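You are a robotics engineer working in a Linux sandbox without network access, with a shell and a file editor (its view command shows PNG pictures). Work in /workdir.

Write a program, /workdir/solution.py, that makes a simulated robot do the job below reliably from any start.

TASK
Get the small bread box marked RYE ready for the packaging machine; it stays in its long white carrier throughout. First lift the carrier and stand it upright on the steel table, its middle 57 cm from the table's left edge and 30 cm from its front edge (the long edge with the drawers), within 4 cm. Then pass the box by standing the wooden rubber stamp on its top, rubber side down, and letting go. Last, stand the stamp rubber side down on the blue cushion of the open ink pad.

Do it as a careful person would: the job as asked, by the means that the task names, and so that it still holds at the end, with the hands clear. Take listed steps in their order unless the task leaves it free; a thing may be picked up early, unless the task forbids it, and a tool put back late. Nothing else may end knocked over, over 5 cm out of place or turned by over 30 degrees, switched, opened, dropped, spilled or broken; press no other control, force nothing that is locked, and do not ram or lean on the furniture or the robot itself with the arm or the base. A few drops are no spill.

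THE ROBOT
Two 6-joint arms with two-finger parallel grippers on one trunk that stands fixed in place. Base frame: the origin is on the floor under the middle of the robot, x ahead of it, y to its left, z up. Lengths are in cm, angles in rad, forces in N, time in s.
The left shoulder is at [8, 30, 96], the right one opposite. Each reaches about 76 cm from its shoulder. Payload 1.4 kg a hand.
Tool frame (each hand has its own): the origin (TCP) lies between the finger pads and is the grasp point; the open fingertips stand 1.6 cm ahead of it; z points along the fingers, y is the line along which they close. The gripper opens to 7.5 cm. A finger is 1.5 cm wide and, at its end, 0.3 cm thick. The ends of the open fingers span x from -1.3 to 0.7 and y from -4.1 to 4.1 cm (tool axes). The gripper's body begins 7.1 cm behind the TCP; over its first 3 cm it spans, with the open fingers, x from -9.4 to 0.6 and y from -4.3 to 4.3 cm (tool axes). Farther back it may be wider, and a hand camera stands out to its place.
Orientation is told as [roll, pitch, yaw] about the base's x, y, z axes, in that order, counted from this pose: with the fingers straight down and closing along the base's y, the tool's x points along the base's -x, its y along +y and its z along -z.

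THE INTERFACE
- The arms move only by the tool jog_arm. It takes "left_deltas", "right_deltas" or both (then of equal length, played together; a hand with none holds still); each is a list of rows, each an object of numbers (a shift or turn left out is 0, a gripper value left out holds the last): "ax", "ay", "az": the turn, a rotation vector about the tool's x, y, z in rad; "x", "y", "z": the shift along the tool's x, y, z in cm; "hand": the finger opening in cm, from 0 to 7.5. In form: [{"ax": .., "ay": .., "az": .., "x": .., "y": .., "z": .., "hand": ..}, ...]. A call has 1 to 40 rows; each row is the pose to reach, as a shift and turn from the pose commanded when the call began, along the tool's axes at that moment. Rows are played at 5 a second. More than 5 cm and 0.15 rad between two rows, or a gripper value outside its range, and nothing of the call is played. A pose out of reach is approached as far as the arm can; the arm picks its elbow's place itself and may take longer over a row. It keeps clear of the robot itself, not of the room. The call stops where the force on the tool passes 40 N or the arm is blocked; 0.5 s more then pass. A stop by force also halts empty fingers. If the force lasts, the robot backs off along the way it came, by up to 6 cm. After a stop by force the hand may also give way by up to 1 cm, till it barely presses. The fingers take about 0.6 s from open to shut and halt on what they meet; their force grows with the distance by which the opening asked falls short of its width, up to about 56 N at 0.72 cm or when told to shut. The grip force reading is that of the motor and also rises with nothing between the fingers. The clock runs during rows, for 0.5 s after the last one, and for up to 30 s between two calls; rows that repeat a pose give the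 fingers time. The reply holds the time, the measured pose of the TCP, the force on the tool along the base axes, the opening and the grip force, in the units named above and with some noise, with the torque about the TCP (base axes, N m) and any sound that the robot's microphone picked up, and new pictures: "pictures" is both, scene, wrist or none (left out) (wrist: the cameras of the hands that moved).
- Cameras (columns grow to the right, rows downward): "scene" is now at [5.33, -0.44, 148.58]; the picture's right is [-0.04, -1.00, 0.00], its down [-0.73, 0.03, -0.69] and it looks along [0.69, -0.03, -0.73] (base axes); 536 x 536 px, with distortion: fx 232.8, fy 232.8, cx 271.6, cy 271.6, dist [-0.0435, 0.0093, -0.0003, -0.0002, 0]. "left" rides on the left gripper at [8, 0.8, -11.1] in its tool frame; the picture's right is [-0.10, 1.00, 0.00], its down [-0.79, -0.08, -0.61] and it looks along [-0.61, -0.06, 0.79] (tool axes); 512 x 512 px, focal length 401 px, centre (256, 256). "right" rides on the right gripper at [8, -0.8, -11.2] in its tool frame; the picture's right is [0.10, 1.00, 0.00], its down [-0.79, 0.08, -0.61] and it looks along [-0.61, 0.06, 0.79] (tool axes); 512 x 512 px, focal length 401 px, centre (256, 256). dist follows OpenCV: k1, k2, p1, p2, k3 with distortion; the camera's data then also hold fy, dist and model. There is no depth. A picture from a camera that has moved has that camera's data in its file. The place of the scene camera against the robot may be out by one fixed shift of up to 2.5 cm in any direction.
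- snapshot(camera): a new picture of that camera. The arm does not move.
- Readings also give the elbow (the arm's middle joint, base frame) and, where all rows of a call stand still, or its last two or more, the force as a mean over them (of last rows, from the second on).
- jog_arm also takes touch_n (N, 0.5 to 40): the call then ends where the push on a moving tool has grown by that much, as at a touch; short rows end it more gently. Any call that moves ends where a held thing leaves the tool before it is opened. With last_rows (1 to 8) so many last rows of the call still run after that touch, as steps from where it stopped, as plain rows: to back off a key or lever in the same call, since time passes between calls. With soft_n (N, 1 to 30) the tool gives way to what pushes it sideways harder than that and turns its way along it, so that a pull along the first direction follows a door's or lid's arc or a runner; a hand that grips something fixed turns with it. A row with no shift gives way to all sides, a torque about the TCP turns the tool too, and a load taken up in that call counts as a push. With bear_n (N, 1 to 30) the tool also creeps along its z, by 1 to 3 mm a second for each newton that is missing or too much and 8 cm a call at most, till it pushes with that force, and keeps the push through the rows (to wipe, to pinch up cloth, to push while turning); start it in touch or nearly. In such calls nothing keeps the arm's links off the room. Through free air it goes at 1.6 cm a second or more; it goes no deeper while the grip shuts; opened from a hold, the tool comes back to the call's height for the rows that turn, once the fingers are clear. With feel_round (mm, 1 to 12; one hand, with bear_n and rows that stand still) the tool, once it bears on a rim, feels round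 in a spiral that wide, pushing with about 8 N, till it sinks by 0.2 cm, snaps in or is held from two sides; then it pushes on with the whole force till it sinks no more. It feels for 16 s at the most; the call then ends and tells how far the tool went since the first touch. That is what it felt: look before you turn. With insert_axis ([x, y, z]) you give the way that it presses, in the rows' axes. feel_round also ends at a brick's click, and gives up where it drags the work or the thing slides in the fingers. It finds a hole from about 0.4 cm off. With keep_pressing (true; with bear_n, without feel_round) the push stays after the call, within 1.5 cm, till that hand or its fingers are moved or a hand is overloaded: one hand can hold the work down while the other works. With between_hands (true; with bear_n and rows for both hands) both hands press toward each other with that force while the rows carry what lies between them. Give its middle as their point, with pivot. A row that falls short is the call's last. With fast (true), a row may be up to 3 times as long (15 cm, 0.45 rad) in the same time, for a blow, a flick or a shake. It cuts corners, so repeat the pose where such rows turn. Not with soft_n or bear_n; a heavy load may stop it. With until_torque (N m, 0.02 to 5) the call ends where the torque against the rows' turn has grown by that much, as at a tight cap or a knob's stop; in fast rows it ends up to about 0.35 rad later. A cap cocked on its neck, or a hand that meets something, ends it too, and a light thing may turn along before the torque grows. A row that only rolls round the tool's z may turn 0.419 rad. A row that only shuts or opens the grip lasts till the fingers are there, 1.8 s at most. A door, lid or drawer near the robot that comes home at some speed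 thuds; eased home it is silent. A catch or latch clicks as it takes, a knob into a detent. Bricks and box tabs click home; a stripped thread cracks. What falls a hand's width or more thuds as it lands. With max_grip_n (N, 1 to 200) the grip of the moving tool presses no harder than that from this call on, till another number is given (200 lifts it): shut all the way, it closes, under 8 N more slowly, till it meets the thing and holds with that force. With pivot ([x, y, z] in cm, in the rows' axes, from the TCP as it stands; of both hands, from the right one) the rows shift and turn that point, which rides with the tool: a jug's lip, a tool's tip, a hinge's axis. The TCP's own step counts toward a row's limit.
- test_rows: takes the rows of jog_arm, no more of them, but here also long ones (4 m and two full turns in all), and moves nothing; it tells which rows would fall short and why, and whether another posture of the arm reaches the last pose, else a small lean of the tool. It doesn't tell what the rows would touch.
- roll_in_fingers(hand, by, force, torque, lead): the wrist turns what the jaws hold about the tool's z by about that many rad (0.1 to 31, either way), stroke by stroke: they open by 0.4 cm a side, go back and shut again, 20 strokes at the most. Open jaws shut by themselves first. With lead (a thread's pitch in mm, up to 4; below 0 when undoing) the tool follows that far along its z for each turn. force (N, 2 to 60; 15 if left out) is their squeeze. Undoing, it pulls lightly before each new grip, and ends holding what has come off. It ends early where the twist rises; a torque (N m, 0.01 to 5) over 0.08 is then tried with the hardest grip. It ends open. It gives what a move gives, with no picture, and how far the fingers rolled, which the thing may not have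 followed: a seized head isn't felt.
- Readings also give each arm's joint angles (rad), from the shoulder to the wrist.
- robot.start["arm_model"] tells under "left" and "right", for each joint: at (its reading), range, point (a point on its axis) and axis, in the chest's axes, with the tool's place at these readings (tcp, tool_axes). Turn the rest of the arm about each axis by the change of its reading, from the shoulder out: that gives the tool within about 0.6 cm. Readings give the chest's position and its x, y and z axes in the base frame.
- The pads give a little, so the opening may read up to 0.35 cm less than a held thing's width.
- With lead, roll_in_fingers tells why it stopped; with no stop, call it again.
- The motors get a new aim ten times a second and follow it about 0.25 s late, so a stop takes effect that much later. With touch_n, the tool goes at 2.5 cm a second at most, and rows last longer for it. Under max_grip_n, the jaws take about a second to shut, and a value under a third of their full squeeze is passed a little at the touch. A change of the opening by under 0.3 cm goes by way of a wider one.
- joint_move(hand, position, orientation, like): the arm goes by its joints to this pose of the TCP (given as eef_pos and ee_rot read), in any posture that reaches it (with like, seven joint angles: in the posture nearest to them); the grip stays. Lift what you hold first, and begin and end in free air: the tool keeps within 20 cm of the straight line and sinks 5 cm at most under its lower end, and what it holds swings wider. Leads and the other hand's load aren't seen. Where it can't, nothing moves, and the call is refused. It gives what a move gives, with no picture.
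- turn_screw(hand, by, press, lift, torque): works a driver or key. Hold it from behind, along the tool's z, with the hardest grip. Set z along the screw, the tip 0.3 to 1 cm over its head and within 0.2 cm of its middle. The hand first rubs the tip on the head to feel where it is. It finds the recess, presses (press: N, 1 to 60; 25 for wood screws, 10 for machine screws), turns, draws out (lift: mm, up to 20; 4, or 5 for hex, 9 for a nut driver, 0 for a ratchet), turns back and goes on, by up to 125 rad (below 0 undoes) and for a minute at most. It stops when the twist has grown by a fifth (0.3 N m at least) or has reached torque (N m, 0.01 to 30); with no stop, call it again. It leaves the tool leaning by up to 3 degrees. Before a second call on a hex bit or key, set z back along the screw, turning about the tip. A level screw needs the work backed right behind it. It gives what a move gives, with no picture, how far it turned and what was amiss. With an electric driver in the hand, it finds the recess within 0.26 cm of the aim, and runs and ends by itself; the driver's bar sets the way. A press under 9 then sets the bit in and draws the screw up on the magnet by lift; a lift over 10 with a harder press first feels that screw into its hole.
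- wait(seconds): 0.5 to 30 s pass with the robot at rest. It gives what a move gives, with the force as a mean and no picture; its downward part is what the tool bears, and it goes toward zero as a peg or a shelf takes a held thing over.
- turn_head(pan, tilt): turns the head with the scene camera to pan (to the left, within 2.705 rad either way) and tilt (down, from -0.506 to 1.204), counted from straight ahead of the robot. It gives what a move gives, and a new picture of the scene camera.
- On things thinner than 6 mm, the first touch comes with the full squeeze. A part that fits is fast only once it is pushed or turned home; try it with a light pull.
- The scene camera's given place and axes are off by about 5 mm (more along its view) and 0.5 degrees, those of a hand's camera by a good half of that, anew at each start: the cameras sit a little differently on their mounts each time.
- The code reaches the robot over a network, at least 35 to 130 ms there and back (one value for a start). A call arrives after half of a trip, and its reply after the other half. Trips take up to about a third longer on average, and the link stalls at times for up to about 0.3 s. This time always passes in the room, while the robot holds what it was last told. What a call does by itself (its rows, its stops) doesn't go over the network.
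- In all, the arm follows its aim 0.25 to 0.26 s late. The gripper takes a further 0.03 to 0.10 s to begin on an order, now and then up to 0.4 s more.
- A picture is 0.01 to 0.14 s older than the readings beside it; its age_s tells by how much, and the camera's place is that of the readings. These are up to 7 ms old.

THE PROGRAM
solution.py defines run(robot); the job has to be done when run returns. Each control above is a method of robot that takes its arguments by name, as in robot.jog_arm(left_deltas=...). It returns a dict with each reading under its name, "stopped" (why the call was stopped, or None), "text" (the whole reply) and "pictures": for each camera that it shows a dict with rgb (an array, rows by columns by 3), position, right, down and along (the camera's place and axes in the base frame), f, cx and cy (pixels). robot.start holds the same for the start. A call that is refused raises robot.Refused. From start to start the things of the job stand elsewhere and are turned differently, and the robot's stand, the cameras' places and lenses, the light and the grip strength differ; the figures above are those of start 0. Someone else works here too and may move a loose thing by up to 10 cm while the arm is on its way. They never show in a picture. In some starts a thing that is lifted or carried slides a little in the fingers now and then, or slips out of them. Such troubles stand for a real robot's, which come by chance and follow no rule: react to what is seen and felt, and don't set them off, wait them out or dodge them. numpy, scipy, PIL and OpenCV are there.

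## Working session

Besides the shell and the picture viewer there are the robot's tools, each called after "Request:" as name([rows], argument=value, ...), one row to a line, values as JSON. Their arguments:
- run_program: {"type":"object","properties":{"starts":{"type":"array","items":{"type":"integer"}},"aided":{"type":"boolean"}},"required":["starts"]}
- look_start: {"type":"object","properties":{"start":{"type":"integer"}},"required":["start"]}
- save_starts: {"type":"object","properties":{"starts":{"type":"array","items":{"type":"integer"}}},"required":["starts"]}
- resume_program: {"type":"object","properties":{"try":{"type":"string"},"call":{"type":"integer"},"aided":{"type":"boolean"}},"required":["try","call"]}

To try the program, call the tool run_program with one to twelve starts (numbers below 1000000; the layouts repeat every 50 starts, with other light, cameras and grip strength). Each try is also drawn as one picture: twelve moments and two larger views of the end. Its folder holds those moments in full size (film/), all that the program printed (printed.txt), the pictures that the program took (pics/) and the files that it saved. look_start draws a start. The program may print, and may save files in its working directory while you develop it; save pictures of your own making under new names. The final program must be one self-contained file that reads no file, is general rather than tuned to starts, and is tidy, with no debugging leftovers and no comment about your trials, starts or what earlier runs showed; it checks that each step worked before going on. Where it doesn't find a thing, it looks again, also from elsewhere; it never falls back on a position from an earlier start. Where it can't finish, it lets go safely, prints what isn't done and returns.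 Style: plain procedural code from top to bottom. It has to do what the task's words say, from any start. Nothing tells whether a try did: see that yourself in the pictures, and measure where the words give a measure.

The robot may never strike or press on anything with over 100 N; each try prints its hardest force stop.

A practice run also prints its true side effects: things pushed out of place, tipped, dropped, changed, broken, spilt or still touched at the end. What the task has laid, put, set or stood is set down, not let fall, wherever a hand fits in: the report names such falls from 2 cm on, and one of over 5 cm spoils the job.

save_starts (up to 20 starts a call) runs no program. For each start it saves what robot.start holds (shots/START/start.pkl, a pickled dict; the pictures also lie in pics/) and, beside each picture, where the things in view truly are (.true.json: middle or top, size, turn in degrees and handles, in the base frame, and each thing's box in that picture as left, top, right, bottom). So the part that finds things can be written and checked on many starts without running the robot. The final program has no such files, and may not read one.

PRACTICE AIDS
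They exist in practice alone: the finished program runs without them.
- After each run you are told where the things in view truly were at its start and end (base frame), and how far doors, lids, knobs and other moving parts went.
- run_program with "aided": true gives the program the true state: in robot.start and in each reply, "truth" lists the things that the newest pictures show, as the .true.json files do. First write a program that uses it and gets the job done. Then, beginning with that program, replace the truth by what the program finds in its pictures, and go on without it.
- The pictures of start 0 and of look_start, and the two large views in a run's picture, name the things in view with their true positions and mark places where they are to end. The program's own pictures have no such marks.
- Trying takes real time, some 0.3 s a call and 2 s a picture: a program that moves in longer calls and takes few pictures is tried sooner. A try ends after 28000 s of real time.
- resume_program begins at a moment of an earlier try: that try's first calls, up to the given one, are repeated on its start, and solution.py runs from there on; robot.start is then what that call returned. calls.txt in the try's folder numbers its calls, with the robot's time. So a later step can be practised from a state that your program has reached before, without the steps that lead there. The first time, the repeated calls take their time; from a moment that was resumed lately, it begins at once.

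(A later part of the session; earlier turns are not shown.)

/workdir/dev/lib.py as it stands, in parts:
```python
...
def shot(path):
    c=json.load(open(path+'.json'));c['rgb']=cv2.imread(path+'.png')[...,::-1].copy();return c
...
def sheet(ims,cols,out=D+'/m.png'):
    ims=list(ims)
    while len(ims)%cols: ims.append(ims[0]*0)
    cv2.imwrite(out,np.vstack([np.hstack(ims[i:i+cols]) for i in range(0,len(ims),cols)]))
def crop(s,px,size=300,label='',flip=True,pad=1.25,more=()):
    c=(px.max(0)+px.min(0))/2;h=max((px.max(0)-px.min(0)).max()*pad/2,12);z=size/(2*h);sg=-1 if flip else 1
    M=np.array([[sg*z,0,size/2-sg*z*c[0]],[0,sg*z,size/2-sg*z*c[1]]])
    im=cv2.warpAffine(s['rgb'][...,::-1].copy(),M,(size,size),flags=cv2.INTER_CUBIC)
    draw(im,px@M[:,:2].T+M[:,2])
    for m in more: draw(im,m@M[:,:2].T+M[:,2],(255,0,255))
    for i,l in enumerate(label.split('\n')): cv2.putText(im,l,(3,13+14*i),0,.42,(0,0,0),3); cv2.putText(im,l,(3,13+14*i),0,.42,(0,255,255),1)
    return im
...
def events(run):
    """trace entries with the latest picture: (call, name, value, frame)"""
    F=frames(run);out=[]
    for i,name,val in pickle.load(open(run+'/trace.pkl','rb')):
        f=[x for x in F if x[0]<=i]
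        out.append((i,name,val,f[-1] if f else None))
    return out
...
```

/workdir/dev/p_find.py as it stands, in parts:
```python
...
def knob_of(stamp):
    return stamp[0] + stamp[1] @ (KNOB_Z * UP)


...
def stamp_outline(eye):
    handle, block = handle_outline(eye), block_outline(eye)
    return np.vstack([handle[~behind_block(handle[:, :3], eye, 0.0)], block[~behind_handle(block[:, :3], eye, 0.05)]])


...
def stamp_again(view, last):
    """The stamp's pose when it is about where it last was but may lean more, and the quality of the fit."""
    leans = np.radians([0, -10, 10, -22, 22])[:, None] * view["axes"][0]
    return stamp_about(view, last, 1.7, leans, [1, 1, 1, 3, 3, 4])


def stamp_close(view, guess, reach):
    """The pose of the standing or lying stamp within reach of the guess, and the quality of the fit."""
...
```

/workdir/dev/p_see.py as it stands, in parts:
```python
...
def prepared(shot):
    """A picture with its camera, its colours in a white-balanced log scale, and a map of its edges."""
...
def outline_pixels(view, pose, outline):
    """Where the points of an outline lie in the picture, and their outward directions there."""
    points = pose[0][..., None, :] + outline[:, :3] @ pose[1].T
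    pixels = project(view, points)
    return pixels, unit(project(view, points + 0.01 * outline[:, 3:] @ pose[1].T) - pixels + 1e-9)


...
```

```bash
cd /workdir/dev; cat p_job.py p_dbg.py; cat exp.sh brief.sh; cat lib.py
```

```text
# ---------------------------------------------------------------- moving the stamp

def sight_target(hand, kind, foot, axes):
    """Measure with the empty hand where the stamp is to stand. Gives that place and the target's pose, or None."""
    if kind == "cushion":
        for back, up in ((4.5, 0.5), (4.5, 0.5), (9.0, 2.0)):
            guess = scene["cushion"]
            travel({hand: backed_off(on_knob(foot + KNOB_Z * UP, axes), back, up)})
            cushion = cushion_close(look(hand), guess, 4.5)
            trace("cushion close", cushion)
            if cushion:
                cushion = levelled(hand, cushion)
                return cushion[0], cushion
        return None
    if kind == "lid":
        carrier = scene["carrier"]
        pose = backed_off((np.r_[foot[:2], TABLE_Z + 15.0], attitude(43, heading_of((foot, axes)))), 15.0, 0.0)
        travel({hand: pose})
        seen = carrier_close(look(hand), carrier)
        trace("carrier close", seen)
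        if seen:
            return foot + levelled(hand, seen)[0] - carrier[0], None
    return foot, None


def pick_stamp(hand, axes):
    """Close in on the knob, looking again at each step, and grip it. Gives the stamp's pose in the tool, or None."""
    expected = scene["stamp"]
    heading = heading_of((None, axes))
    travel({hand: backed_off(on_knob(knob_of(expected), attitude(40, heading)), 11.0, 6.5)})
    stamp, quality = standing_stamp_close(look(hand), expected[0], 5.0)
    trace("stamp first", (stamp, quality))
    if quality < GOOD_FIT or gap(stamp, expected) > 5.5:
        return None
    stamp = levelled(hand, stamp)
    state["reads_high"][hand] = stamp[0][2] - expected[0][2]
    goal = backed_off(on_knob(knob_of(stamp), axes), 3.5, 1.2)
    follow({hand: [backed_off(goal, 3.0, 1.5), goal]}, step=2.0)
    stamp, quality = standing_stamp_near(look(hand), stamp)
    for _ in range(5):
        trace("stamp near", (stamp, quality))
        if quality < GOOD_FIT:
            break
        error = knob_of(stamp) - placed(measured(hand), (KNOB_IN_TOOL, axes))[0]
        if np.all(np.abs(error @ axes) < [0.45, 0.4, 0.7]):
            seen = relative(measured(hand), stamp)
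            set_jaws([hand], 0.0, max_grip_n=45)
            if 2.3 < opening(hand) < 3.5:
                return seen
            let_go([hand])
            break
        goal = shifted(measured(hand), error)
        if not (send({hand: shifted(state["aim"][hand], error)}, step=1.5) and settle({hand: goal}, 0.3)):
            break
        stamp, quality = stamp_again(look(hand), stamp)
    send({hand: backed_off(state["aim"][hand], 8.0, 3.0)}, step=2.0)
    return None


def holding_stamp(hand):
    return opening(hand) > 1.0


def stamp_in_tool(hand, held):
    """The held stamp's pose in the tool's frame, measured anew, since it may have slid."""
    stamp, quality = stamp_again(look(hand), placed(measured(hand), held))
    trace("stamp held", (stamp, quality))
    return relative(measured(hand), stamp) if quality > GOOD_FIT else held


def carry_stamp(hand, held, goal, margin):
    """Draw the held stamp back, take it over what is in the way, and bring it in toward the goal from the front."""
    points = np.vstack([HAND_POINTS, held[0] + rectangle_outline(BLOCK_HALF)(UP)[::3, :3] @ held[1].T])
    start, blocks = state["aim"][hand], obstacles(with_stamp=False)
    leave, enter = (backed_off(pose, 13.0 * (pose[0][2] > TABLE_Z + 15), 0.0) for pose in (start, goal))
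    legs = [start, goal] if gap(start, goal) < 12 else [start, leave, enter, goal]
    path = [pose for ends in zip(legs, legs[1:]) for pose in hop(hand, *ends, points, blocks, margin)[:-1]]
    return follow({hand: path + [goal]}, step=2.5)


def lower_onto(hand, goal):
    """Go down in short steps, keeping over the goal, until the hand no longer follows."""
    for step in range(25):
        before = measured(hand)[0]
        aside = np.clip(0.7 * (goal[0] - before) * [1, 1, 0], -1.5, 1.5)
        if not send({hand: shifted(state["aim"][hand], aside - UP)}, step=0.7):
            return
        after = measured(hand)[0]
        if step and before[2] - after[2] < 0.5 and (after[2] < goal[0][2] + 2.0 or after[2] > state["aim"][hand][0][2] + 3):
            return


def put_stamp(hand, held, foot, axes, yaw=None):
    """Carry the held stamp to a place and stand it there, turned to a yaw if one is given. Gives its pose, or None."""
    def tool_pose(held):
        upright = axes @ held[1]
        lean = np.cross(upright[:, 2], UP)
        lean *= max(1 - 0.12 / max(np.linalg.norm(lean), 1e-6), 0)
        twist = 0.0 if yaw is None else np.clip(wrap(yaw - yaw_of((None, upright))), -15, 15)
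        turned = turn(twist) @ spin(lean) @ axes
        return foot - turned @ held[0], turned

    for margin in (2.5, 5.0, 7.0):
        arrived = carry_stamp(hand, held, shifted(tool_pose(held), 3.2 * UP), margin)
        if not holding_stamp(hand):
            return None
        held = stamp_in_tool(hand, held)
        if arrived:
            break
    goal = tool_pose(held) if arrived else (np.r_[measured(hand)[0][:2], TABLE_Z + KNOB_Z], measured(hand)[1])
    send({hand: (np.r_[goal[0][:2], goal[0][2] + 2.6 if arrived else measured(hand)[0][2]], goal[1])}, step=1.5)
    lower_onto(hand, goal)
    trace("lowered", None)
    if not holding_stamp(hand):
        return None
    stamp = placed(measured(hand), held)
    let_go([hand])
    return stamp


def rests_on_cushion(stamp, cushion, eye):
    """Whether the whole rubber is on the cushion, by one picture of both."""
    height = (stamp[0] - cushion[0]) @ cushion[1][:, 2]
    sight = stamp[0] - eye
    foot, axes = relative(cushion, (stamp[0] - 0.6 * sight * height / (sight @ cushion[1][:, 2]), stamp[1]))
    overhang = np.abs(foot[:2]) + np.abs(axes[:2, :2]) @ RUBBER_HALF - CUSHION_HALF
    trace("on cushion", (foot, yaw_of((foot, axes)), height, overhang))
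    return abs(height) < 0.9 and overhang.max() < -0.15


def move_stamp(hand, kind, foot, dip, pick_heading, put_heading):
    """One pick and place. Gives what the stamp is then seen to stand on, or None if it has to be looked for."""
    park([other for other in HANDS if other != hand])
    axes = attitude(dip, put_heading)
    target = sight_target(hand, kind, foot, axes)
    held = target and pick_stamp(hand, attitude(dip, pick_heading))
    if not held:
        return None
    place, cushion = target
    if kind == "table":
        place = foot + UP * (placed(measured(hand), held)[0][2] - scene["stamp"][0][2])
    send({hand: shifted(state["aim"][hand], 3.0 * UP)}, step=1.5)
    del scene["stamp"]
    stamp = None
    if holding_stamp(hand):
        stamp = put_stamp(hand, stamp_in_tool(hand, held), place, axes, cushion and yaw_of(cushion))
    if stamp is None:
        let_go([hand])
        send({hand: backed_off(state["aim"][hand], 3.0, 7.0)}, step=2.0)
        return None
    clear = backed_off(state["aim"][hand], 8.0, 1.5)
    follow({hand: [backed_off(state["aim"][hand], 5.0, 1.0), (clear[0], attitude(max(dip, 30), put_heading))]}, step=2.0)
    view = look(hand)
    stamp, quality = standing_stamp_near(view, stamp)
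    trace("stamp put", (stamp, quality))
    if quality < GOOD_FIT:
        return None
    off = (levelled(hand, stamp)[0] - place) * [1, 1, 0]
    scene["stamp"] = foot + off, turn(yaw_of(stamp))
    if kind == "cushion":
        cushion = cushion_close(view, cushion, 2.0, stamp)
        return kind if cushion and rests_on_cushion(stamp, cushion, view["eye"]) else "pad"
    if kind == "lid" and np.abs(relative(scene["lid"], scene["stamp"])[0][:2]).max() > 4.0:
        return "carrier"
    return kind


def bring_stamp(kind):
    """Stand the stamp on the lid or on the cushion, by as many moves as that takes."""
    for _ in range(10):
        if "stamp" not in scene and not survey("carrier", "stamp"):
            return False
        if tilt_of(scene["stamp"]) > 45:
            trace("STAMP LIES", None)
            return False
        plan = plan_stamp(passed=kind == "cushion")
        if plan is None:
            return False
        outcome = move_stamp(*plan)
        if outcome == kind:
            return True
        if outcome is None:
            scene.pop("stamp", None)
    return False


# ---------------------------------------------------------------- the job

def do_job():
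    """Gives what is left undone, or None."""
    send({hand: shifted(measured(hand), 9.0 * UP) for hand in HANDS})
    send({hand: (np.r_[measured(hand)[0][:2], 110.0], attitude(35, 0)) for hand in HANDS})
    if not survey("carrier"):
        return "the table and the carrier were not found"
    if not place_carrier():
        return "the carrier is not in its place, and the box is not passed"
    if not bring_stamp("lid"):
        return "the box is not passed, and the stamp is not on the ink pad"
    if not survey("carrier", "cushion") or not bring_stamp("cushion"):
        return "the stamp is not on the ink pad"
    return None


def run(robot):
    scene.clear()
    state.clear()
    state.update(robot=robot, reading=robot.start, head_shift=np.zeros(3), reads_high=dict.fromkeys(HANDS, 0.0))
    state["aim"] = {hand: measured(hand) for hand in HANDS}
    undone = do_job()
    park()
    print("Not done: " + undone if undone else "Done.")


# ---------------------------------------------------------------- development only
import pickle, traceback
DEBUG = 0
LOG, TRACE, TRUTH, LINES = [], [], {}, []
def fmt(x):
    if isinstance(x, dict): return '{' + ', '.join('%s: %s' % (k, fmt(v)) for k, v in x.items()) + '}'
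    if isinstance(x, tuple) and len(x) == 2 and getattr(x[1], 'shape', 0) == (3, 3):
        return '<%.1f %.1f %.1f y%.0f t%.0f>' % (*x[0], yaw_of(x), tilt_of(x))
    if isinstance(x, (tuple, list)): return '(' + ', '.join(map(fmt, x)) + ')'
    if isinstance(x, np.ndarray): return str(x.round(2).tolist())
    if isinstance(x, (float, np.floating)): return '%.2f' % x
    return str(x)
def trace(name, value):
    TRACE.append((len(LOG) - 1, name, pickle.loads(pickle.dumps(value)))); LINES.append('>> %s %s' % (name, fmt(value)))
class Spy:
    def __init__(self, robot):
        self.robot = robot; self.start = robot.start; self.Refused = robot.Refused
        self.note('start', {}, robot.start)
    def note(self, name, kw, r):
        LOG.append((name, {k: v for k, v in r.items() if k != 'pictures'}, list(r.get('pictures') or {}), dict(state.get('aim', {}))))
        n = len(LOG) - 1
        if name == 'jog_arm':
            for h in HANDS:
                if h + '_deltas' in kw:
                    R = from_readings(r[h + '_ee_rot'])
                    LINES.append('#%d %s %s dip %.0f hd %.0f q %.2f Fz %.0f w %.2f t %.0f' % (n, h[0], fmt(np.round(r[h + '_eef_pos'], 1)), np.degrees(np.arcsin(-R[2, 2])), bearing(np.cross(R[:, 1], UP)), r[h + '_joint angles'][3], r[h + '_force'][2], r[h + '_gripper_width'], r['clock']))
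        elif name != 'start':
            LINES.append('#%d %s %s' % (n, name, list(kw.values())))
        for l in r['text'].split('\n'):
            if not l.startswith(('clock', 'left_', 'right_', 'chest', 'head', 'stops so far', 'taken')) and 'joints allow' not in l: LINES.append('   TEXT ' + l[:170])
        for t in r.get('truth', []):
            key = t['name'] + ('T' if 'top' in t else '')
            if key in ('walled loaf carrier', 'rubber stamp', 'ink padT', 'small white bread box', 'bread block'):
                now = (t.get('centre') or t['top'], t.get('yaw'), t.get('tilt'))
                if TRUTH.get(key) != now: LINES.append('      = %s %s y%s t%s' % (key, *now))
                TRUTH[key] = now
    def __getattr__(self, name):
        def call(**kw):
            r = getattr(self.robot, name)(**kw); self.note(name, kw, r); return r
        return call
_run = run
def run(robot):
    try: _run(Spy(robot))
    except Exception:
        LINES.append(traceback.format_exc()); print('CRASH', traceback.format_exc()[-400:])
    finally:
        pickle.dump(LOG, open('log.pkl', 'wb')); pickle.dump(TRACE, open('trace.pkl', 'wb')); open('log.txt', 'w').write('\n'.join(LINES) + '\n')
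cd /workdir/dev; cat p_head.py p_geo.py p_see.py p_find.py p_move.py p_plan.py p_job.py p_dbg.py $1 > ../solution.py
for d in "$@"; do echo "== $d"; grep -E "TEXT|stamp plan|on cushion|None|LIES|Error|= ink|= small white|= bread" $d/log.txt | grep -vE "carry None|lowered None|= bread block .* yNone|tNone" | cut -c1-150; done
import os,glob,json,pickle,time,sys
D=os.path.dirname(os.path.abspath(__file__))
for _f in ('p_head','p_geo','p_see','p_find','p_move','p_plan','p_job'):
    if os.path.exists(D+'/'+_f+'.py'): exec(compile(open(D+'/'+_f+'.py').read(),_f+'.py','exec'))
def shot(path):
    c=json.load(open(path+'.json'));c['rgb']=cv2.imread(path+'.png')[...,::-1].copy();return c
def frames(run):
    """(index, camera, path, reading, truth dict so far)"""
    L=pickle.load(open(run+'/log.pkl','rb'));files=sorted(glob.glob(run+'/pics/*.png'))
    groups={}
    for f in files: groups.setdefault(os.path.basename(f)[:3],[]).append(f[:-4])
    keys=sorted(groups);k=0;T={};last=None;out=[]
    for i,(name,r,pics,aim) in enumerate(L):
        if 'left_eef_pos' in r: last=r
        now={t['name']+('T' if 'top' in t else ''):t for t in r.get('truth',[])}
        T=dict(T,**now)
        if pics:
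            g=groups[keys[k]];k+=1
            for cam in pics:
                p=[f for f in g if f.endswith(cam)]
                if p: out.append((i,cam,p[0],last,T,now))
    return out
def draw(im,px,col=(0,255,0),z=1):
    for u,v in px.reshape(-1,2): cv2.circle(im,(int((u+.5)*z*16-8),int((v+.5)*z*16-8)),16,col,-1,cv2.LINE_AA,4)
def sheet(ims,cols,out=D+'/m.png'):
    ims=list(ims)
    while len(ims)%cols: ims.append(ims[0]*0)
    cv2.imwrite(out,np.vstack([np.hstack(ims[i:i+cols]) for i in range(0,len(ims),cols)]))
def crop(s,px,size=300,label='',flip=True,pad=1.25,more=()):
    c=(px.max(0)+px.min(0))/2;h=max((px.max(0)-px.min(0)).max()*pad/2,12);z=size/(2*h);sg=-1 if flip else 1
    M=np.array([[sg*z,0,size/2-sg*z*c[0]],[0,sg*z,size/2-sg*z*c[1]]])
    im=cv2.warpAffine(s['rgb'][...,::-1].copy(),M,(size,size),flags=cv2.INTER_CUBIC)
    draw(im,px@M[:,:2].T+M[:,2])
    for m in more: draw(im,m@M[:,:2].T+M[:,2],(255,0,255))
    for i,l in enumerate(label.split('\n')): cv2.putText(im,l,(3,13+14*i),0,.42,(0,0,0),3); cv2.putText(im,l,(3,13+14*i),0,.42,(0,255,255),1)
    return im
DEBUG=int(os.environ.get('DEBUG',0))
def trace(*a): pass
def rundir(n): return sorted(glob.glob('/workdir/runs/%03d_*'%int(n)))[0] if str(n).isdigit() else n
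def events(run):
    """trace entries with the latest picture: (call, name, value, frame)"""
    F=frames(run);out=[]
    for i,name,val in pickle.load(open(run+'/trace.pkl','rb')):
        f=[x for x in F if x[0]<=i]
        out.append((i,name,val,f[-1] if f else None))
    return out
def fmt(x): return '<%.2f %.2f %.2f y%.0f t%.0f>' % (*x[0], yaw_of(x), tilt_of(x))
```

View /workdir/runs/011_start14/film.png

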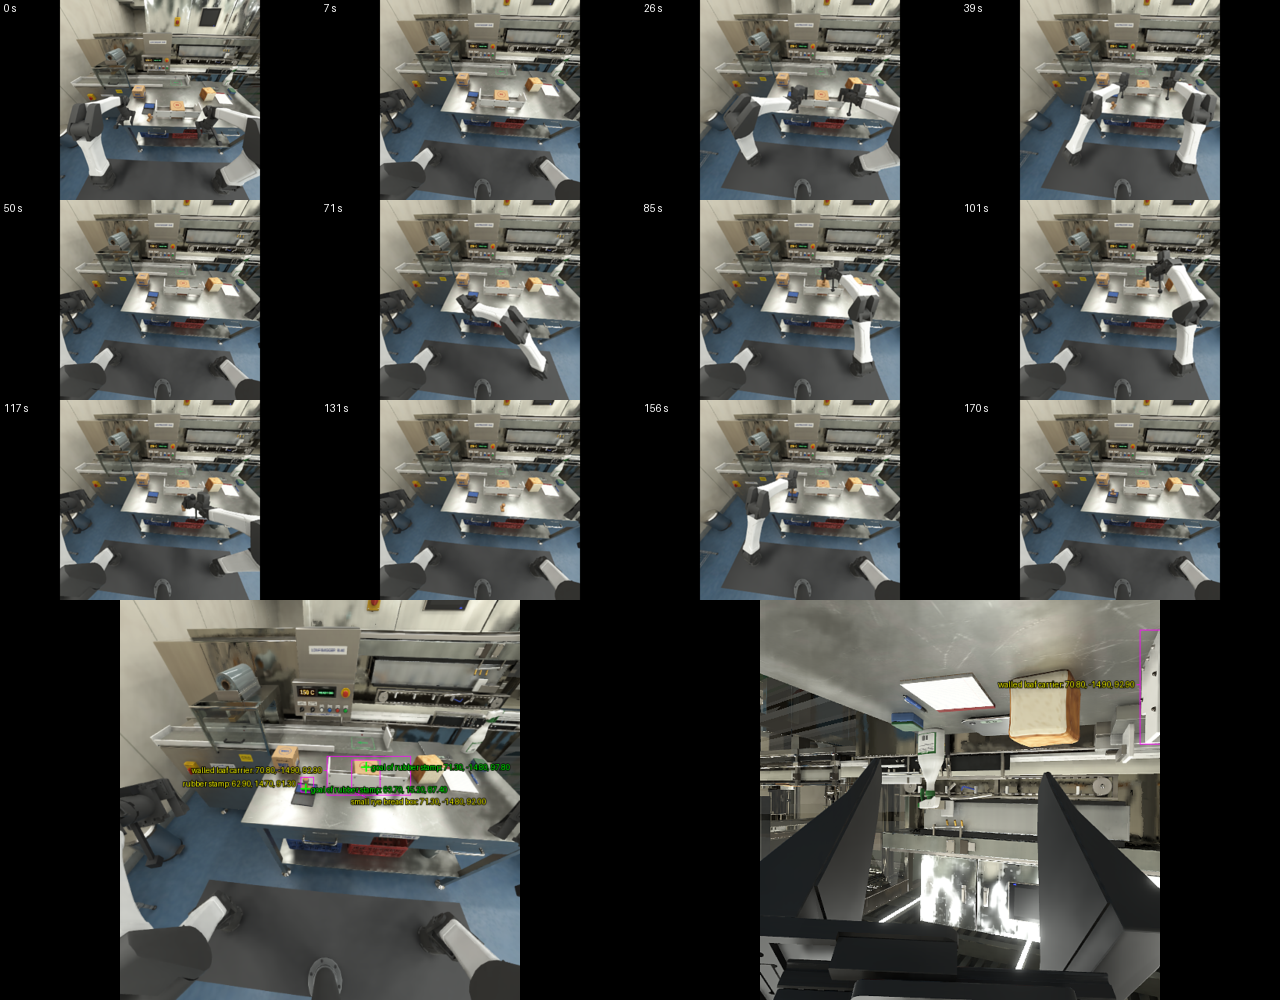

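```bash
cd /workdir; cut -c1-170 runs/011_start14/log.txt | head -150; cat dev/t_plan.py
```

```text
      = walled loaf carrier [54.5, -11.8, 92.9] y0.0 t0
      = rubber stamp [47.7, 12.4, 89.9] y-29.0 t0
      = ink padT [63.7, 15.2, 87.4] y87.0 tNone
      = small white bread box [82.0, 29.3, 91.5] y-92.0 t0
#1 l [39.6, 30.2, 97.2] dip 89 hd -0 q 1.33 Fz -3 w 7.49 t 1
#1 r [30.6, -30.1, 97.0] dip 89 hd -0 q 1.79 Fz -2 w 7.49 t 1
#2 l [39.6, 30.2, 110.1] dip 35 hd -0 q 1.91 Fz 3 w 7.49 t 4
#2 r [30.6, -30.1, 110.1] dip 36 hd 0 q 2.04 Fz 3 w 7.49 t 4
#3 l [28.0, 48.0, 110.0] dip 35 hd 25 q 1.99 Fz -3 w 7.49 t 6
#3 r [28.0, -47.9, 109.7] dip 36 hd -25 q 1.99 Fz -4 w 7.49 t 6
#4 turn_head [0.08, 0.87]
>> survey {carrier: <55.2 -12.7 86.0 y-0 t0>, lid: <55.6 -12.1 97.5 y-2 t0>, cushion: <64.6 14.6 87.4 y89 t0>, boxes: (<84.1 28.8 86.0 y-3 t0>), stamp: <48.8 12.0 86.0 y1
#5 l [42.0, 0.5, 102.2] dip 37 hd -0 q 1.55 Fz -3 w 7.49 t 20
#5 r [41.7, -25.2, 101.6] dip 38 hd -0 q 2.15 Fz -2 w 7.49 t 20
#6 snapshot ['scene']
#7 snapshot ['left']
#8 snapshot ['right']
>> carrier by hands {left: <55.7 -12.0 86.1 y0 t0>, right: <54.0 -11.2 87.3 y1 t0>}
>> carry plan (<71.4 -14.4 86.0 y-0 t0>, {left: <-2.7 19.0 11.4 y180 t110>, right: <-1.9 -18.6 10.7 y180 t120>})
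#9 l [52.4, 7.2, 100.2] dip 21 hd 1 q 1.87 Fz -0 w 7.49 t 24
#9 r [52.0, -29.8, 100.8] dip 31 hd 1 q 1.99 Fz -1 w 7.49 t 24
      = bread block [80.0, -50.0, 91.9] yNone tNone
#10 l [53.0, 6.8, 100.8] dip 20 hd 1 q 1.84 Fz -2 w 7.49 t 25
#11 l [53.2, 6.7, 97.5] dip 20 hd 1 q 1.91 Fz 3 w 7.49 t 26
#11 r [52.5, -29.8, 97.8] dip 30 hd 1 q 2.08 Fz 3 w 7.49 t 26
#12 l [53.2, 7.0, 97.5] dip 19 hd 1 q 1.92 Fz 2 w 0.77 t 28
#12 r [52.5, -30.2, 97.7] dip 30 hd 0 q 2.09 Fz 3 w 0.80 t 28
#13 l [53.5, 7.0, 98.8] dip 20 hd 1 q 1.87 Fz -8 w 0.77 t 30
#13 r [52.7, -30.3, 98.9] dip 30 hd -0 q 2.04 Fz -9 w 0.77 t 30
      = walled loaf carrier [54.6, -12.0, 93.8] y0.0 t1
>> carry None
#14 l [53.4, 6.9, 100.8] dip 20 hd 1 q 1.82 Fz -8 w 0.77 t 31
#14 r [52.7, -30.4, 101.0] dip 30 hd -0 q 1.98 Fz -9 w 0.77 t 31
      = walled loaf carrier [54.6, -12.0, 95.9] y0.0 t1
>> carry None
#15 l [58.6, 6.2, 102.1] dip 18 hd 1 q 1.57 Fz -8 w 0.77 t 33
#15 r [58.0, -31.2, 102.3] dip 29 hd 0 q 1.73 Fz -4 w 0.77 t 33
      = walled loaf carrier [60.0, -12.7, 97.3] y0.0 t1
>> carry None
#16 l [64.2, 5.1, 101.9] dip 18 hd 1 q 1.23 Fz -9 w 0.77 t 34
#16 r [63.3, -32.3, 102.0] dip 29 hd -0 q 1.47 Fz -10 w 0.77 t 34
      = walled loaf carrier [65.4, -13.9, 97.0] y0.0 t1
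>> carry None
#17 l [69.6, 4.1, 101.8] dip 18 hd 1 q 0.74 Fz -8 w 0.77 t 36
#17 r [68.9, -33.2, 102.0] dip 28 hd -0 q 1.09 Fz -9 w 0.77 t 36
      = walled loaf carrier [71.0, -14.9, 96.8] y0.0 t1
>> carry None
#18 l [69.6, 4.0, 99.8] dip 18 hd 1 q 0.82 Fz -2 w 0.77 t 36
#18 r [69.0, -33.1, 100.0] dip 29 hd 0 q 1.16 Fz -4 w 0.77 t 36
      = walled loaf carrier [71.0, -14.9, 94.7] y0.0 t0
>> carry None
#19 l [69.4, 3.9, 97.6] dip 18 hd 1 q 0.92 Fz -1 w 0.80 t 39
#19 r [68.8, -33.1, 97.8] dip 29 hd -0 q 1.24 Fz 5 w 0.80 t 39
      = walled loaf carrier [70.8, -14.9, 92.9] y0.0 t0
#20 l [69.4, 3.9, 97.7] dip 18 hd 1 q 0.92 Fz 1 w 0.77 t 40
#20 r [68.8, -33.1, 97.9] dip 29 hd -0 q 1.24 Fz 2 w 0.77 t 40
#21 l [69.4, 3.9, 97.7] dip 18 hd 1 q 0.92 Fz 0 w 7.49 t 42
#21 r [68.7, -33.1, 97.7] dip 29 hd -0 q 1.24 Fz 1 w 7.46 t 42
#22 l [57.6, 3.7, 103.8] dip 19 hd 0 q 1.46 Fz 1 w 7.49 t 45
#22 r [56.9, -33.0, 104.3] dip 30 hd -0 q 1.69 Fz 3 w 7.46 t 45
#23 l [27.8, 47.8, 109.6] dip 35 hd 25 q 2.01 Fz -4 w 7.49 t 48
#23 r [28.1, -48.1, 109.7] dip 35 hd -25 q 1.99 Fz -2 w 7.46 t 48
#24 turn_head [0.08, 0.87]
>> survey {carrier: <71.3 -14.7 86.0 y-0 t0>, lid: <71.9 -14.2 97.5 y-3 t0>, cushion: <64.3 15.5 87.4 y89 t0>, boxes: (<83.8 29.9 86.0 y-4 t0>, <80.8 -49.8 86.0 y-12 t0>)
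>> stamp plan (right, lid, [70.56, -14.54, 97.5], 22, 0, 20, 15.90)
#25 r [56.4, -19.9, 101.9] dip 36 hd 19 q 1.58 Fz -4 w 7.46 t 58
#26 snapshot ['right']
>> carrier close <71.3 -14.4 87.9 y1 t3>
#27 r [37.6, 12.8, 98.6] dip 40 hd 1 q 0.98 Fz -4 w 7.46 t 61
#28 snapshot ['right']
>> stamp first (<47.4 14.2 87.9 y153 t4>, 0.86)
#29 r [43.6, 13.5, 94.6] dip 22 hd -0 q 1.34 Fz 1 w 7.46 t 64
#30 snapshot ['right']
>> stamp near (<46.9 13.6 87.9 y151 t4>, 0.83)
#31 r [46.9, 13.5, 93.8] dip 22 hd -0 q 1.26 Fz 0 w 7.46 t 67
#32 snapshot ['right']
>> stamp near (<47.0 13.6 87.8 y150 t4>, 0.80)
#33 r [47.1, 13.7, 94.0] dip 21 hd -0 q 1.24 Fz -0 w 2.94 t 71
      = rubber stamp [47.7, 12.9, 89.9] y-33.0 t0
#34 r [47.1, 13.5, 95.4] dip 23 hd -0 q 1.17 Fz -1 w 2.94 t 72
      = rubber stamp [47.6, 12.7, 91.2] y-33.0 t2
#35 snapshot ['right']
>> stamp held (<46.9 13.8 89.2 y145 t3>, 0.83)
#36 r [69.8, -14.5, 107.6] dip 23 hd 20 q 0.75 Fz -4 w 2.94 t 78
      = rubber stamp [69.6, -15.1, 103.6] y-13.0 t4
#37 snapshot ['right']
>> stamp held (<69.5 -14.2 101.4 y167 t2>, 0.81)
#38 r [69.9, -14.4, 107.6] dip 23 hd 20 q 0.75 Fz 2 w 2.94 t 80
      = rubber stamp [69.8, -15.0, 103.6] y-13.0 t4
#39 r [70.1, -14.3, 105.7] dip 23 hd 20 q 0.81 Fz 2 w 2.94 t 81
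      = rubber stamp [70.0, -14.9, 101.7] y-13.0 t5
#40 r [70.3, -14.2, 105.6] dip 22 hd 20 q 0.87 Fz 4 w 2.94 t 82
      = rubber stamp [70.3, -14.8, 101.6] y-13.0 t3
>> lowered None
#41 r [70.3, -14.4, 105.6] dip 22 hd 20 q 0.87 Fz -4 w 2.94 t 83
      = rubber stamp [70.2, -14.9, 101.6] y-13.0 t3
#42 r [70.4, -14.3, 105.9] dip 21 hd 20 q 0.86 Fz 2 w 7.49 t 85
      = rubber stamp [70.1, -14.8, 101.4] y-13.0 t0
#43 r [63.0, -16.7, 106.2] dip 31 hd 20 q 1.13 Fz -3 w 7.49 t 86
#44 snapshot ['right']
>> stamp put (<70.5 -14.4 99.5 y168 t4>, 0.86)
#45 r [28.5, -48.1, 110.3] dip 35 hd -25 q 1.97 Fz 4 w 7.49 t 92
#46 turn_head [0.08, 0.87]
>> survey {carrier: <71.3 -14.8 86.0 y-1 t0>, lid: <71.9 -14.2 97.5 y-4 t0>, cushion: <64.3 15.7 87.4 y89 t0>, boxes: (<83.8 29.8 86.0 y-3 t0>, <80.7 -49.7 86.0 y-11 t0>)
>> stamp plan (right, table, [47.4, -13.38, 86.0], 22, 10, 30, 9.05)
#47 r [60.3, -17.2, 109.5] dip 40 hd 9 q 0.72 Fz -7 w 7.49 t 101
#48 snapshot ['right']
>> stamp first (<70.9 -14.0 99.4 y169 t6>, 0.80)
#49 r [66.6, -14.7, 105.5] dip 22 hd 10 q 1.20 Fz 2 w 7.49 t 104
#50 snapshot ['right']
>> stamp near (<70.0 -14.2 99.4 y168 t4>, 0.82)
#51 r [70.0, -13.9, 105.3] dip 21 hd 10 q 0.93 Fz -4 w 7.49 t 108
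#52 snapshot ['right']
>> stamp near (<70.1 -14.3 99.2 y167 t5>, 0.78)
#53 r [70.0, -13.9, 105.2] dip 22 hd 10 q 0.92 Fz 0 w 2.94 t 111
      = rubber stamp [70.0, -14.4, 101.4] y-15.0 t1
#54 r [70.0, -13.9, 107.8] dip 22 hd 10 q 0.72 Fz -6 w 2.94 t 113
      = rubber stamp [70.0, -14.4, 104.1] y-15.0 t2
#55 snapshot ['right']
>> stamp held (<70.0 -14.0 101.9 y163 t5>, 0.80)
#56 r [47.0, -13.5, 96.1] dip 23 hd 30 q 2.33 Fz -1 w 2.94 t 117
      = rubber stamp [46.9, -14.2, 92.6] y4.0 t2
#57 snapshot ['right']
>> stamp held (<47.0 -13.5 90.1 y-177 t3>, 0.83)
#58 r [47.2, -13.5, 96.2] dip 23 hd 30 q 2.33 Fz 3 w 2.94 t 118
      = rubber stamp [47.2, -14.1, 92.6] y4.0 t1
#59 r [47.1, -13.5, 95.1] dip 23 hd 30 q 2.36 Fz 2 w 2.94 t 120
      = rubber stamp [47.1, -14.1, 91.6] y4.0 t1
#60 r [47.2, -13.4, 94.2] dip 23 hd 30 q 2.37 Fz 2 w 2.94 t 120
      = rubber stamp [47.2, -14.1, 90.7] y4.0 t1
#61 r [47.3, -13.4, 93.4] dip 22 hd 30 q 2.39 Fz 3 w 2.94 t 122
      = rubber stamp [47.3, -14.0, 89.9] y4.0 t1
#62 r [47.8, -13.2, 93.5] dip 20 hd 30 q 2.40 Fz 5 w 2.94 t 123
      = rubber stamp [47.9, -13.8, 90.0] y4.0 t2
>> lowered None
#63 r [47.8, -13.2, 93.6] dip 20 hd 30 q 2.40 Fz 1 w 2.94 t 123
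#64 r [47.8, -13.2, 93.6] dip 20 hd 30 q 2.40 Fz 0 w 7.46 t 125
      = rubber stamp [47.9, -13.8, 89.9] y4.0 t0
#65 r [40.5, -17.0, 94.3] dip 31 hd 30 q 2.49 Fz -2 w 7.46 t 127
#66 snapshot ['right']
>> stamp put (<48.5 -13.4 87.8 y-176 t5>, 0.91)
>> stamp plan (left, cushion, [64.3, 15.67, 87.4], 35, -70, 10, 4.23)
#67 r [28.2, -48.0, 109.5] dip 35 hd -25 q 2.01 Fz -4 w 7.46 t 131
#68 l [60.1, 15.0, 94.0] dip 35 hd 10 q 1.51 Fz -2 w 7.49 t 135
#69 snapshot ['left']
>> cushion close <64.1 15.2 87.7 y87 t1>
#70 l [44.3, -3.0, 98.5] dip 40 hd -69 q 1.55 Fz 0 w 7.49 t 139
#71 snapshot ['left']
>> stamp first (<48.9 -15.8 85.7 y4 t1>, 0.92)
#72 l [47.7, -12.8, 93.0] dip 35 hd -70 q 1.29 Fz -1 w 7.49 t 142
from lib import *
import lib
for k in map(int,sys.argv[1:]):
    t=json.load(open('../shots/%d/pics/000_scene.true.json'%k));t=t if isinstance(t,list) else t['things']
    T={x['name']+('T' if 'top' in x else ''):x for x in t}
    if not all(n in T for n in ('ink padT','rubber stamp')): continue
    P=lambda n,z:(np.r_[(T[n].get('centre') or T[n]['top'])[:2],z],turn(T[n].get('yaw',0)))
    scene.clear();scene.update(table=(np.array(T['buffer tableT']['top'])+[-39,71,0],np.eye(3)),carrier=P('walled loaf carrier',86),cushion=P('ink padT',87.4),stamp=P('rubber stamp',86),boxes=[P(n,86) for n in('small white bread box','bread block') if n in T])
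    t0=time.time();end,g=plan_carry();out='%2d goal %s short %.1f yaw %.0f dips %s sp %s |'%(k,carrier_goal()[:2],gap(end,(carrier_goal(),)),yaw_of(end),[round(np.degrees(np.arcsin(-x[1][2,2]))) for x in g.values()],[round(float(spare_reach(h,placed(end,x))),1) for h,x in g.items()])
    scene['carrier']=end;scene['lid']=(end[0]+LID_IN_CARRIER,end[1]);passed=False
    for n in range(6):
        p=plan_stamp(passed)
        if p is None: out+=' NONE';break
        sp=min(spare_reach(p[0],on_knob(f+UP*8.3,attitude(p[3],h))) for f,h in((scene['stamp'][0],p[4]),(p[2],p[5])))
        out+=' %s>%s d%d %d/%d (%.1f)'%(p[0][0],p[1][:3],*p[3:],sp)+('off%.1f'%gap((p[2],),scene['lid']) if p[1]=='lid' else '')
        scene['stamp']=(p[2],scene['stamp'][1]@turn(p[5]-p[4]));passed|=p[1]=='lid'
        if p[1]=='cushion':break
    print(out,'%.0fs'%(time.time()-t0))
```

```bash
cd /workdir/dev; cat > t_again.py <<'E'
from lib import *
ims=[];rows=[]
for run in sys.argv[1:]:
    E=events(run);last=None
    for i,name,val,f in E:
        if name in('stamp first','stamp near','stamp held','stamp put'):
            if name=='stamp near' and last is not None:
                s=shot(f[2]);v=prepared(s);t=time.time();p,q=stamp_again(v,last);t1=time.time()-t
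                t=time.time();p2,q2=stamp_close(v,last,2.5);t2=time.time()-t
                rows.append((val[1],q,q2))
                d=knob_of(p)-knob_of(val[0]);d2=knob_of(p2)-knob_of(val[0])
                if min(val[1],q,q2)<0.62 or np.abs(d).max()>0.4 or np.abs(d2).max()>0.4:
                    print(run[-10:],i,'old %.2f again %.2f close %.2f'%(val[1],q,q2),d.round(1),d2.round(1),'%.1f %.1f'%(t1,t2))
                    ims.append(crop(s,outline_pixels(v,p2,stamp_outline(p2[1].T@(v['eye']-p2[0])))[0],label='%s #%d q%.2f'%(run[-7:],i,q2)))
            last=val[0]
print(np.round(np.mean(rows,0),2),len(rows))
if ims: sheet(ims[:12],4)
E
python3 t_again.py ../runs/011_start1 ../runs/011_start14 ../runs/011_start13 ../runs/011_start10 ../runs/010_start0 ../runs/010_start5; grep -n "stamp" ../runs/011_start1/log.txt | grep ">>" | cut -c1-150
```

```text
011_start1 33 old 0.62 again 0.65 close 0.65 [ 0. -0. -0.] [-0. -0. -0.] 0.4 1.3
011_start1 58 old 0.41 again 0.43 close 0.50 [-0. -0. -0.] [ 0. -0. -0.] 0.4 1.3
11_start13 37 old 0.76 again 0.75 close 0.80 [-0.  0.  0.] [-0.5 -0.1 -0.2] 0.4 1.3
[0.8  0.8  0.81] 36
11:>> survey {carrier: <58.4 -15.1 86.0 y0 t0>, lid: <58.9 -14.5 97.5 y-2 t0>, cushion: <72.2 24.5 87.4 y-2 t0>, boxes: (<86.4 26.2 86.0 y-1 t0>, <91.
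71:>> survey {carrier: <78.4 -13.6 86.0 y9 t0>, lid: <79.0 -13.2 97.5 y8 t0>, cushion: <72.0 24.6 87.4 y-2 t0>, boxes: (<85.5 26.2 86.0 y-0 t0>, <91.2
72:>> stamp plan (right, lid, [77.63, -13.51, 97.5], 4, 30, 10, 28.89)
78:>> stamp first (<56.6 21.2 87.4 y17 t3>, 0.84)
81:>> stamp near (<56.1 20.3 87.9 y14 t4>, 0.82)
84:>> stamp near (<55.9 20.6 88.0 y14 t4>, 0.62)
90:>> stamp held (<55.6 20.0 88.2 y12 t1>, 0.65)
94:>> stamp held (<76.2 -13.1 101.5 y-11 t2>, 0.66)
112:>> stamp put (<78.9 -12.5 98.9 y-5 t5>, 0.81)
116:>> stamp plan (right, table, [56.79, 3.87, 86.0], 4, 10, 10, 16.73)
119:>> stamp first (<79.1 -12.2 98.4 y-4 t4>, 0.80)
122:>> stamp near (<78.4 -12.8 99.1 y-8 t5>, 0.82)
128:>> stamp near (<77.9 -12.9 99.0 y-11 t4>, 0.41)
132:>> survey {carrier: <78.4 -13.6 86.0 y9 t0>, lid: <79.0 -13.2 97.5 y8 t0>, cushion: <72.0 24.6 87.4 y-2 t0>, boxes: (<86.3 26.3 86.0 y-1 t0>), sta
```

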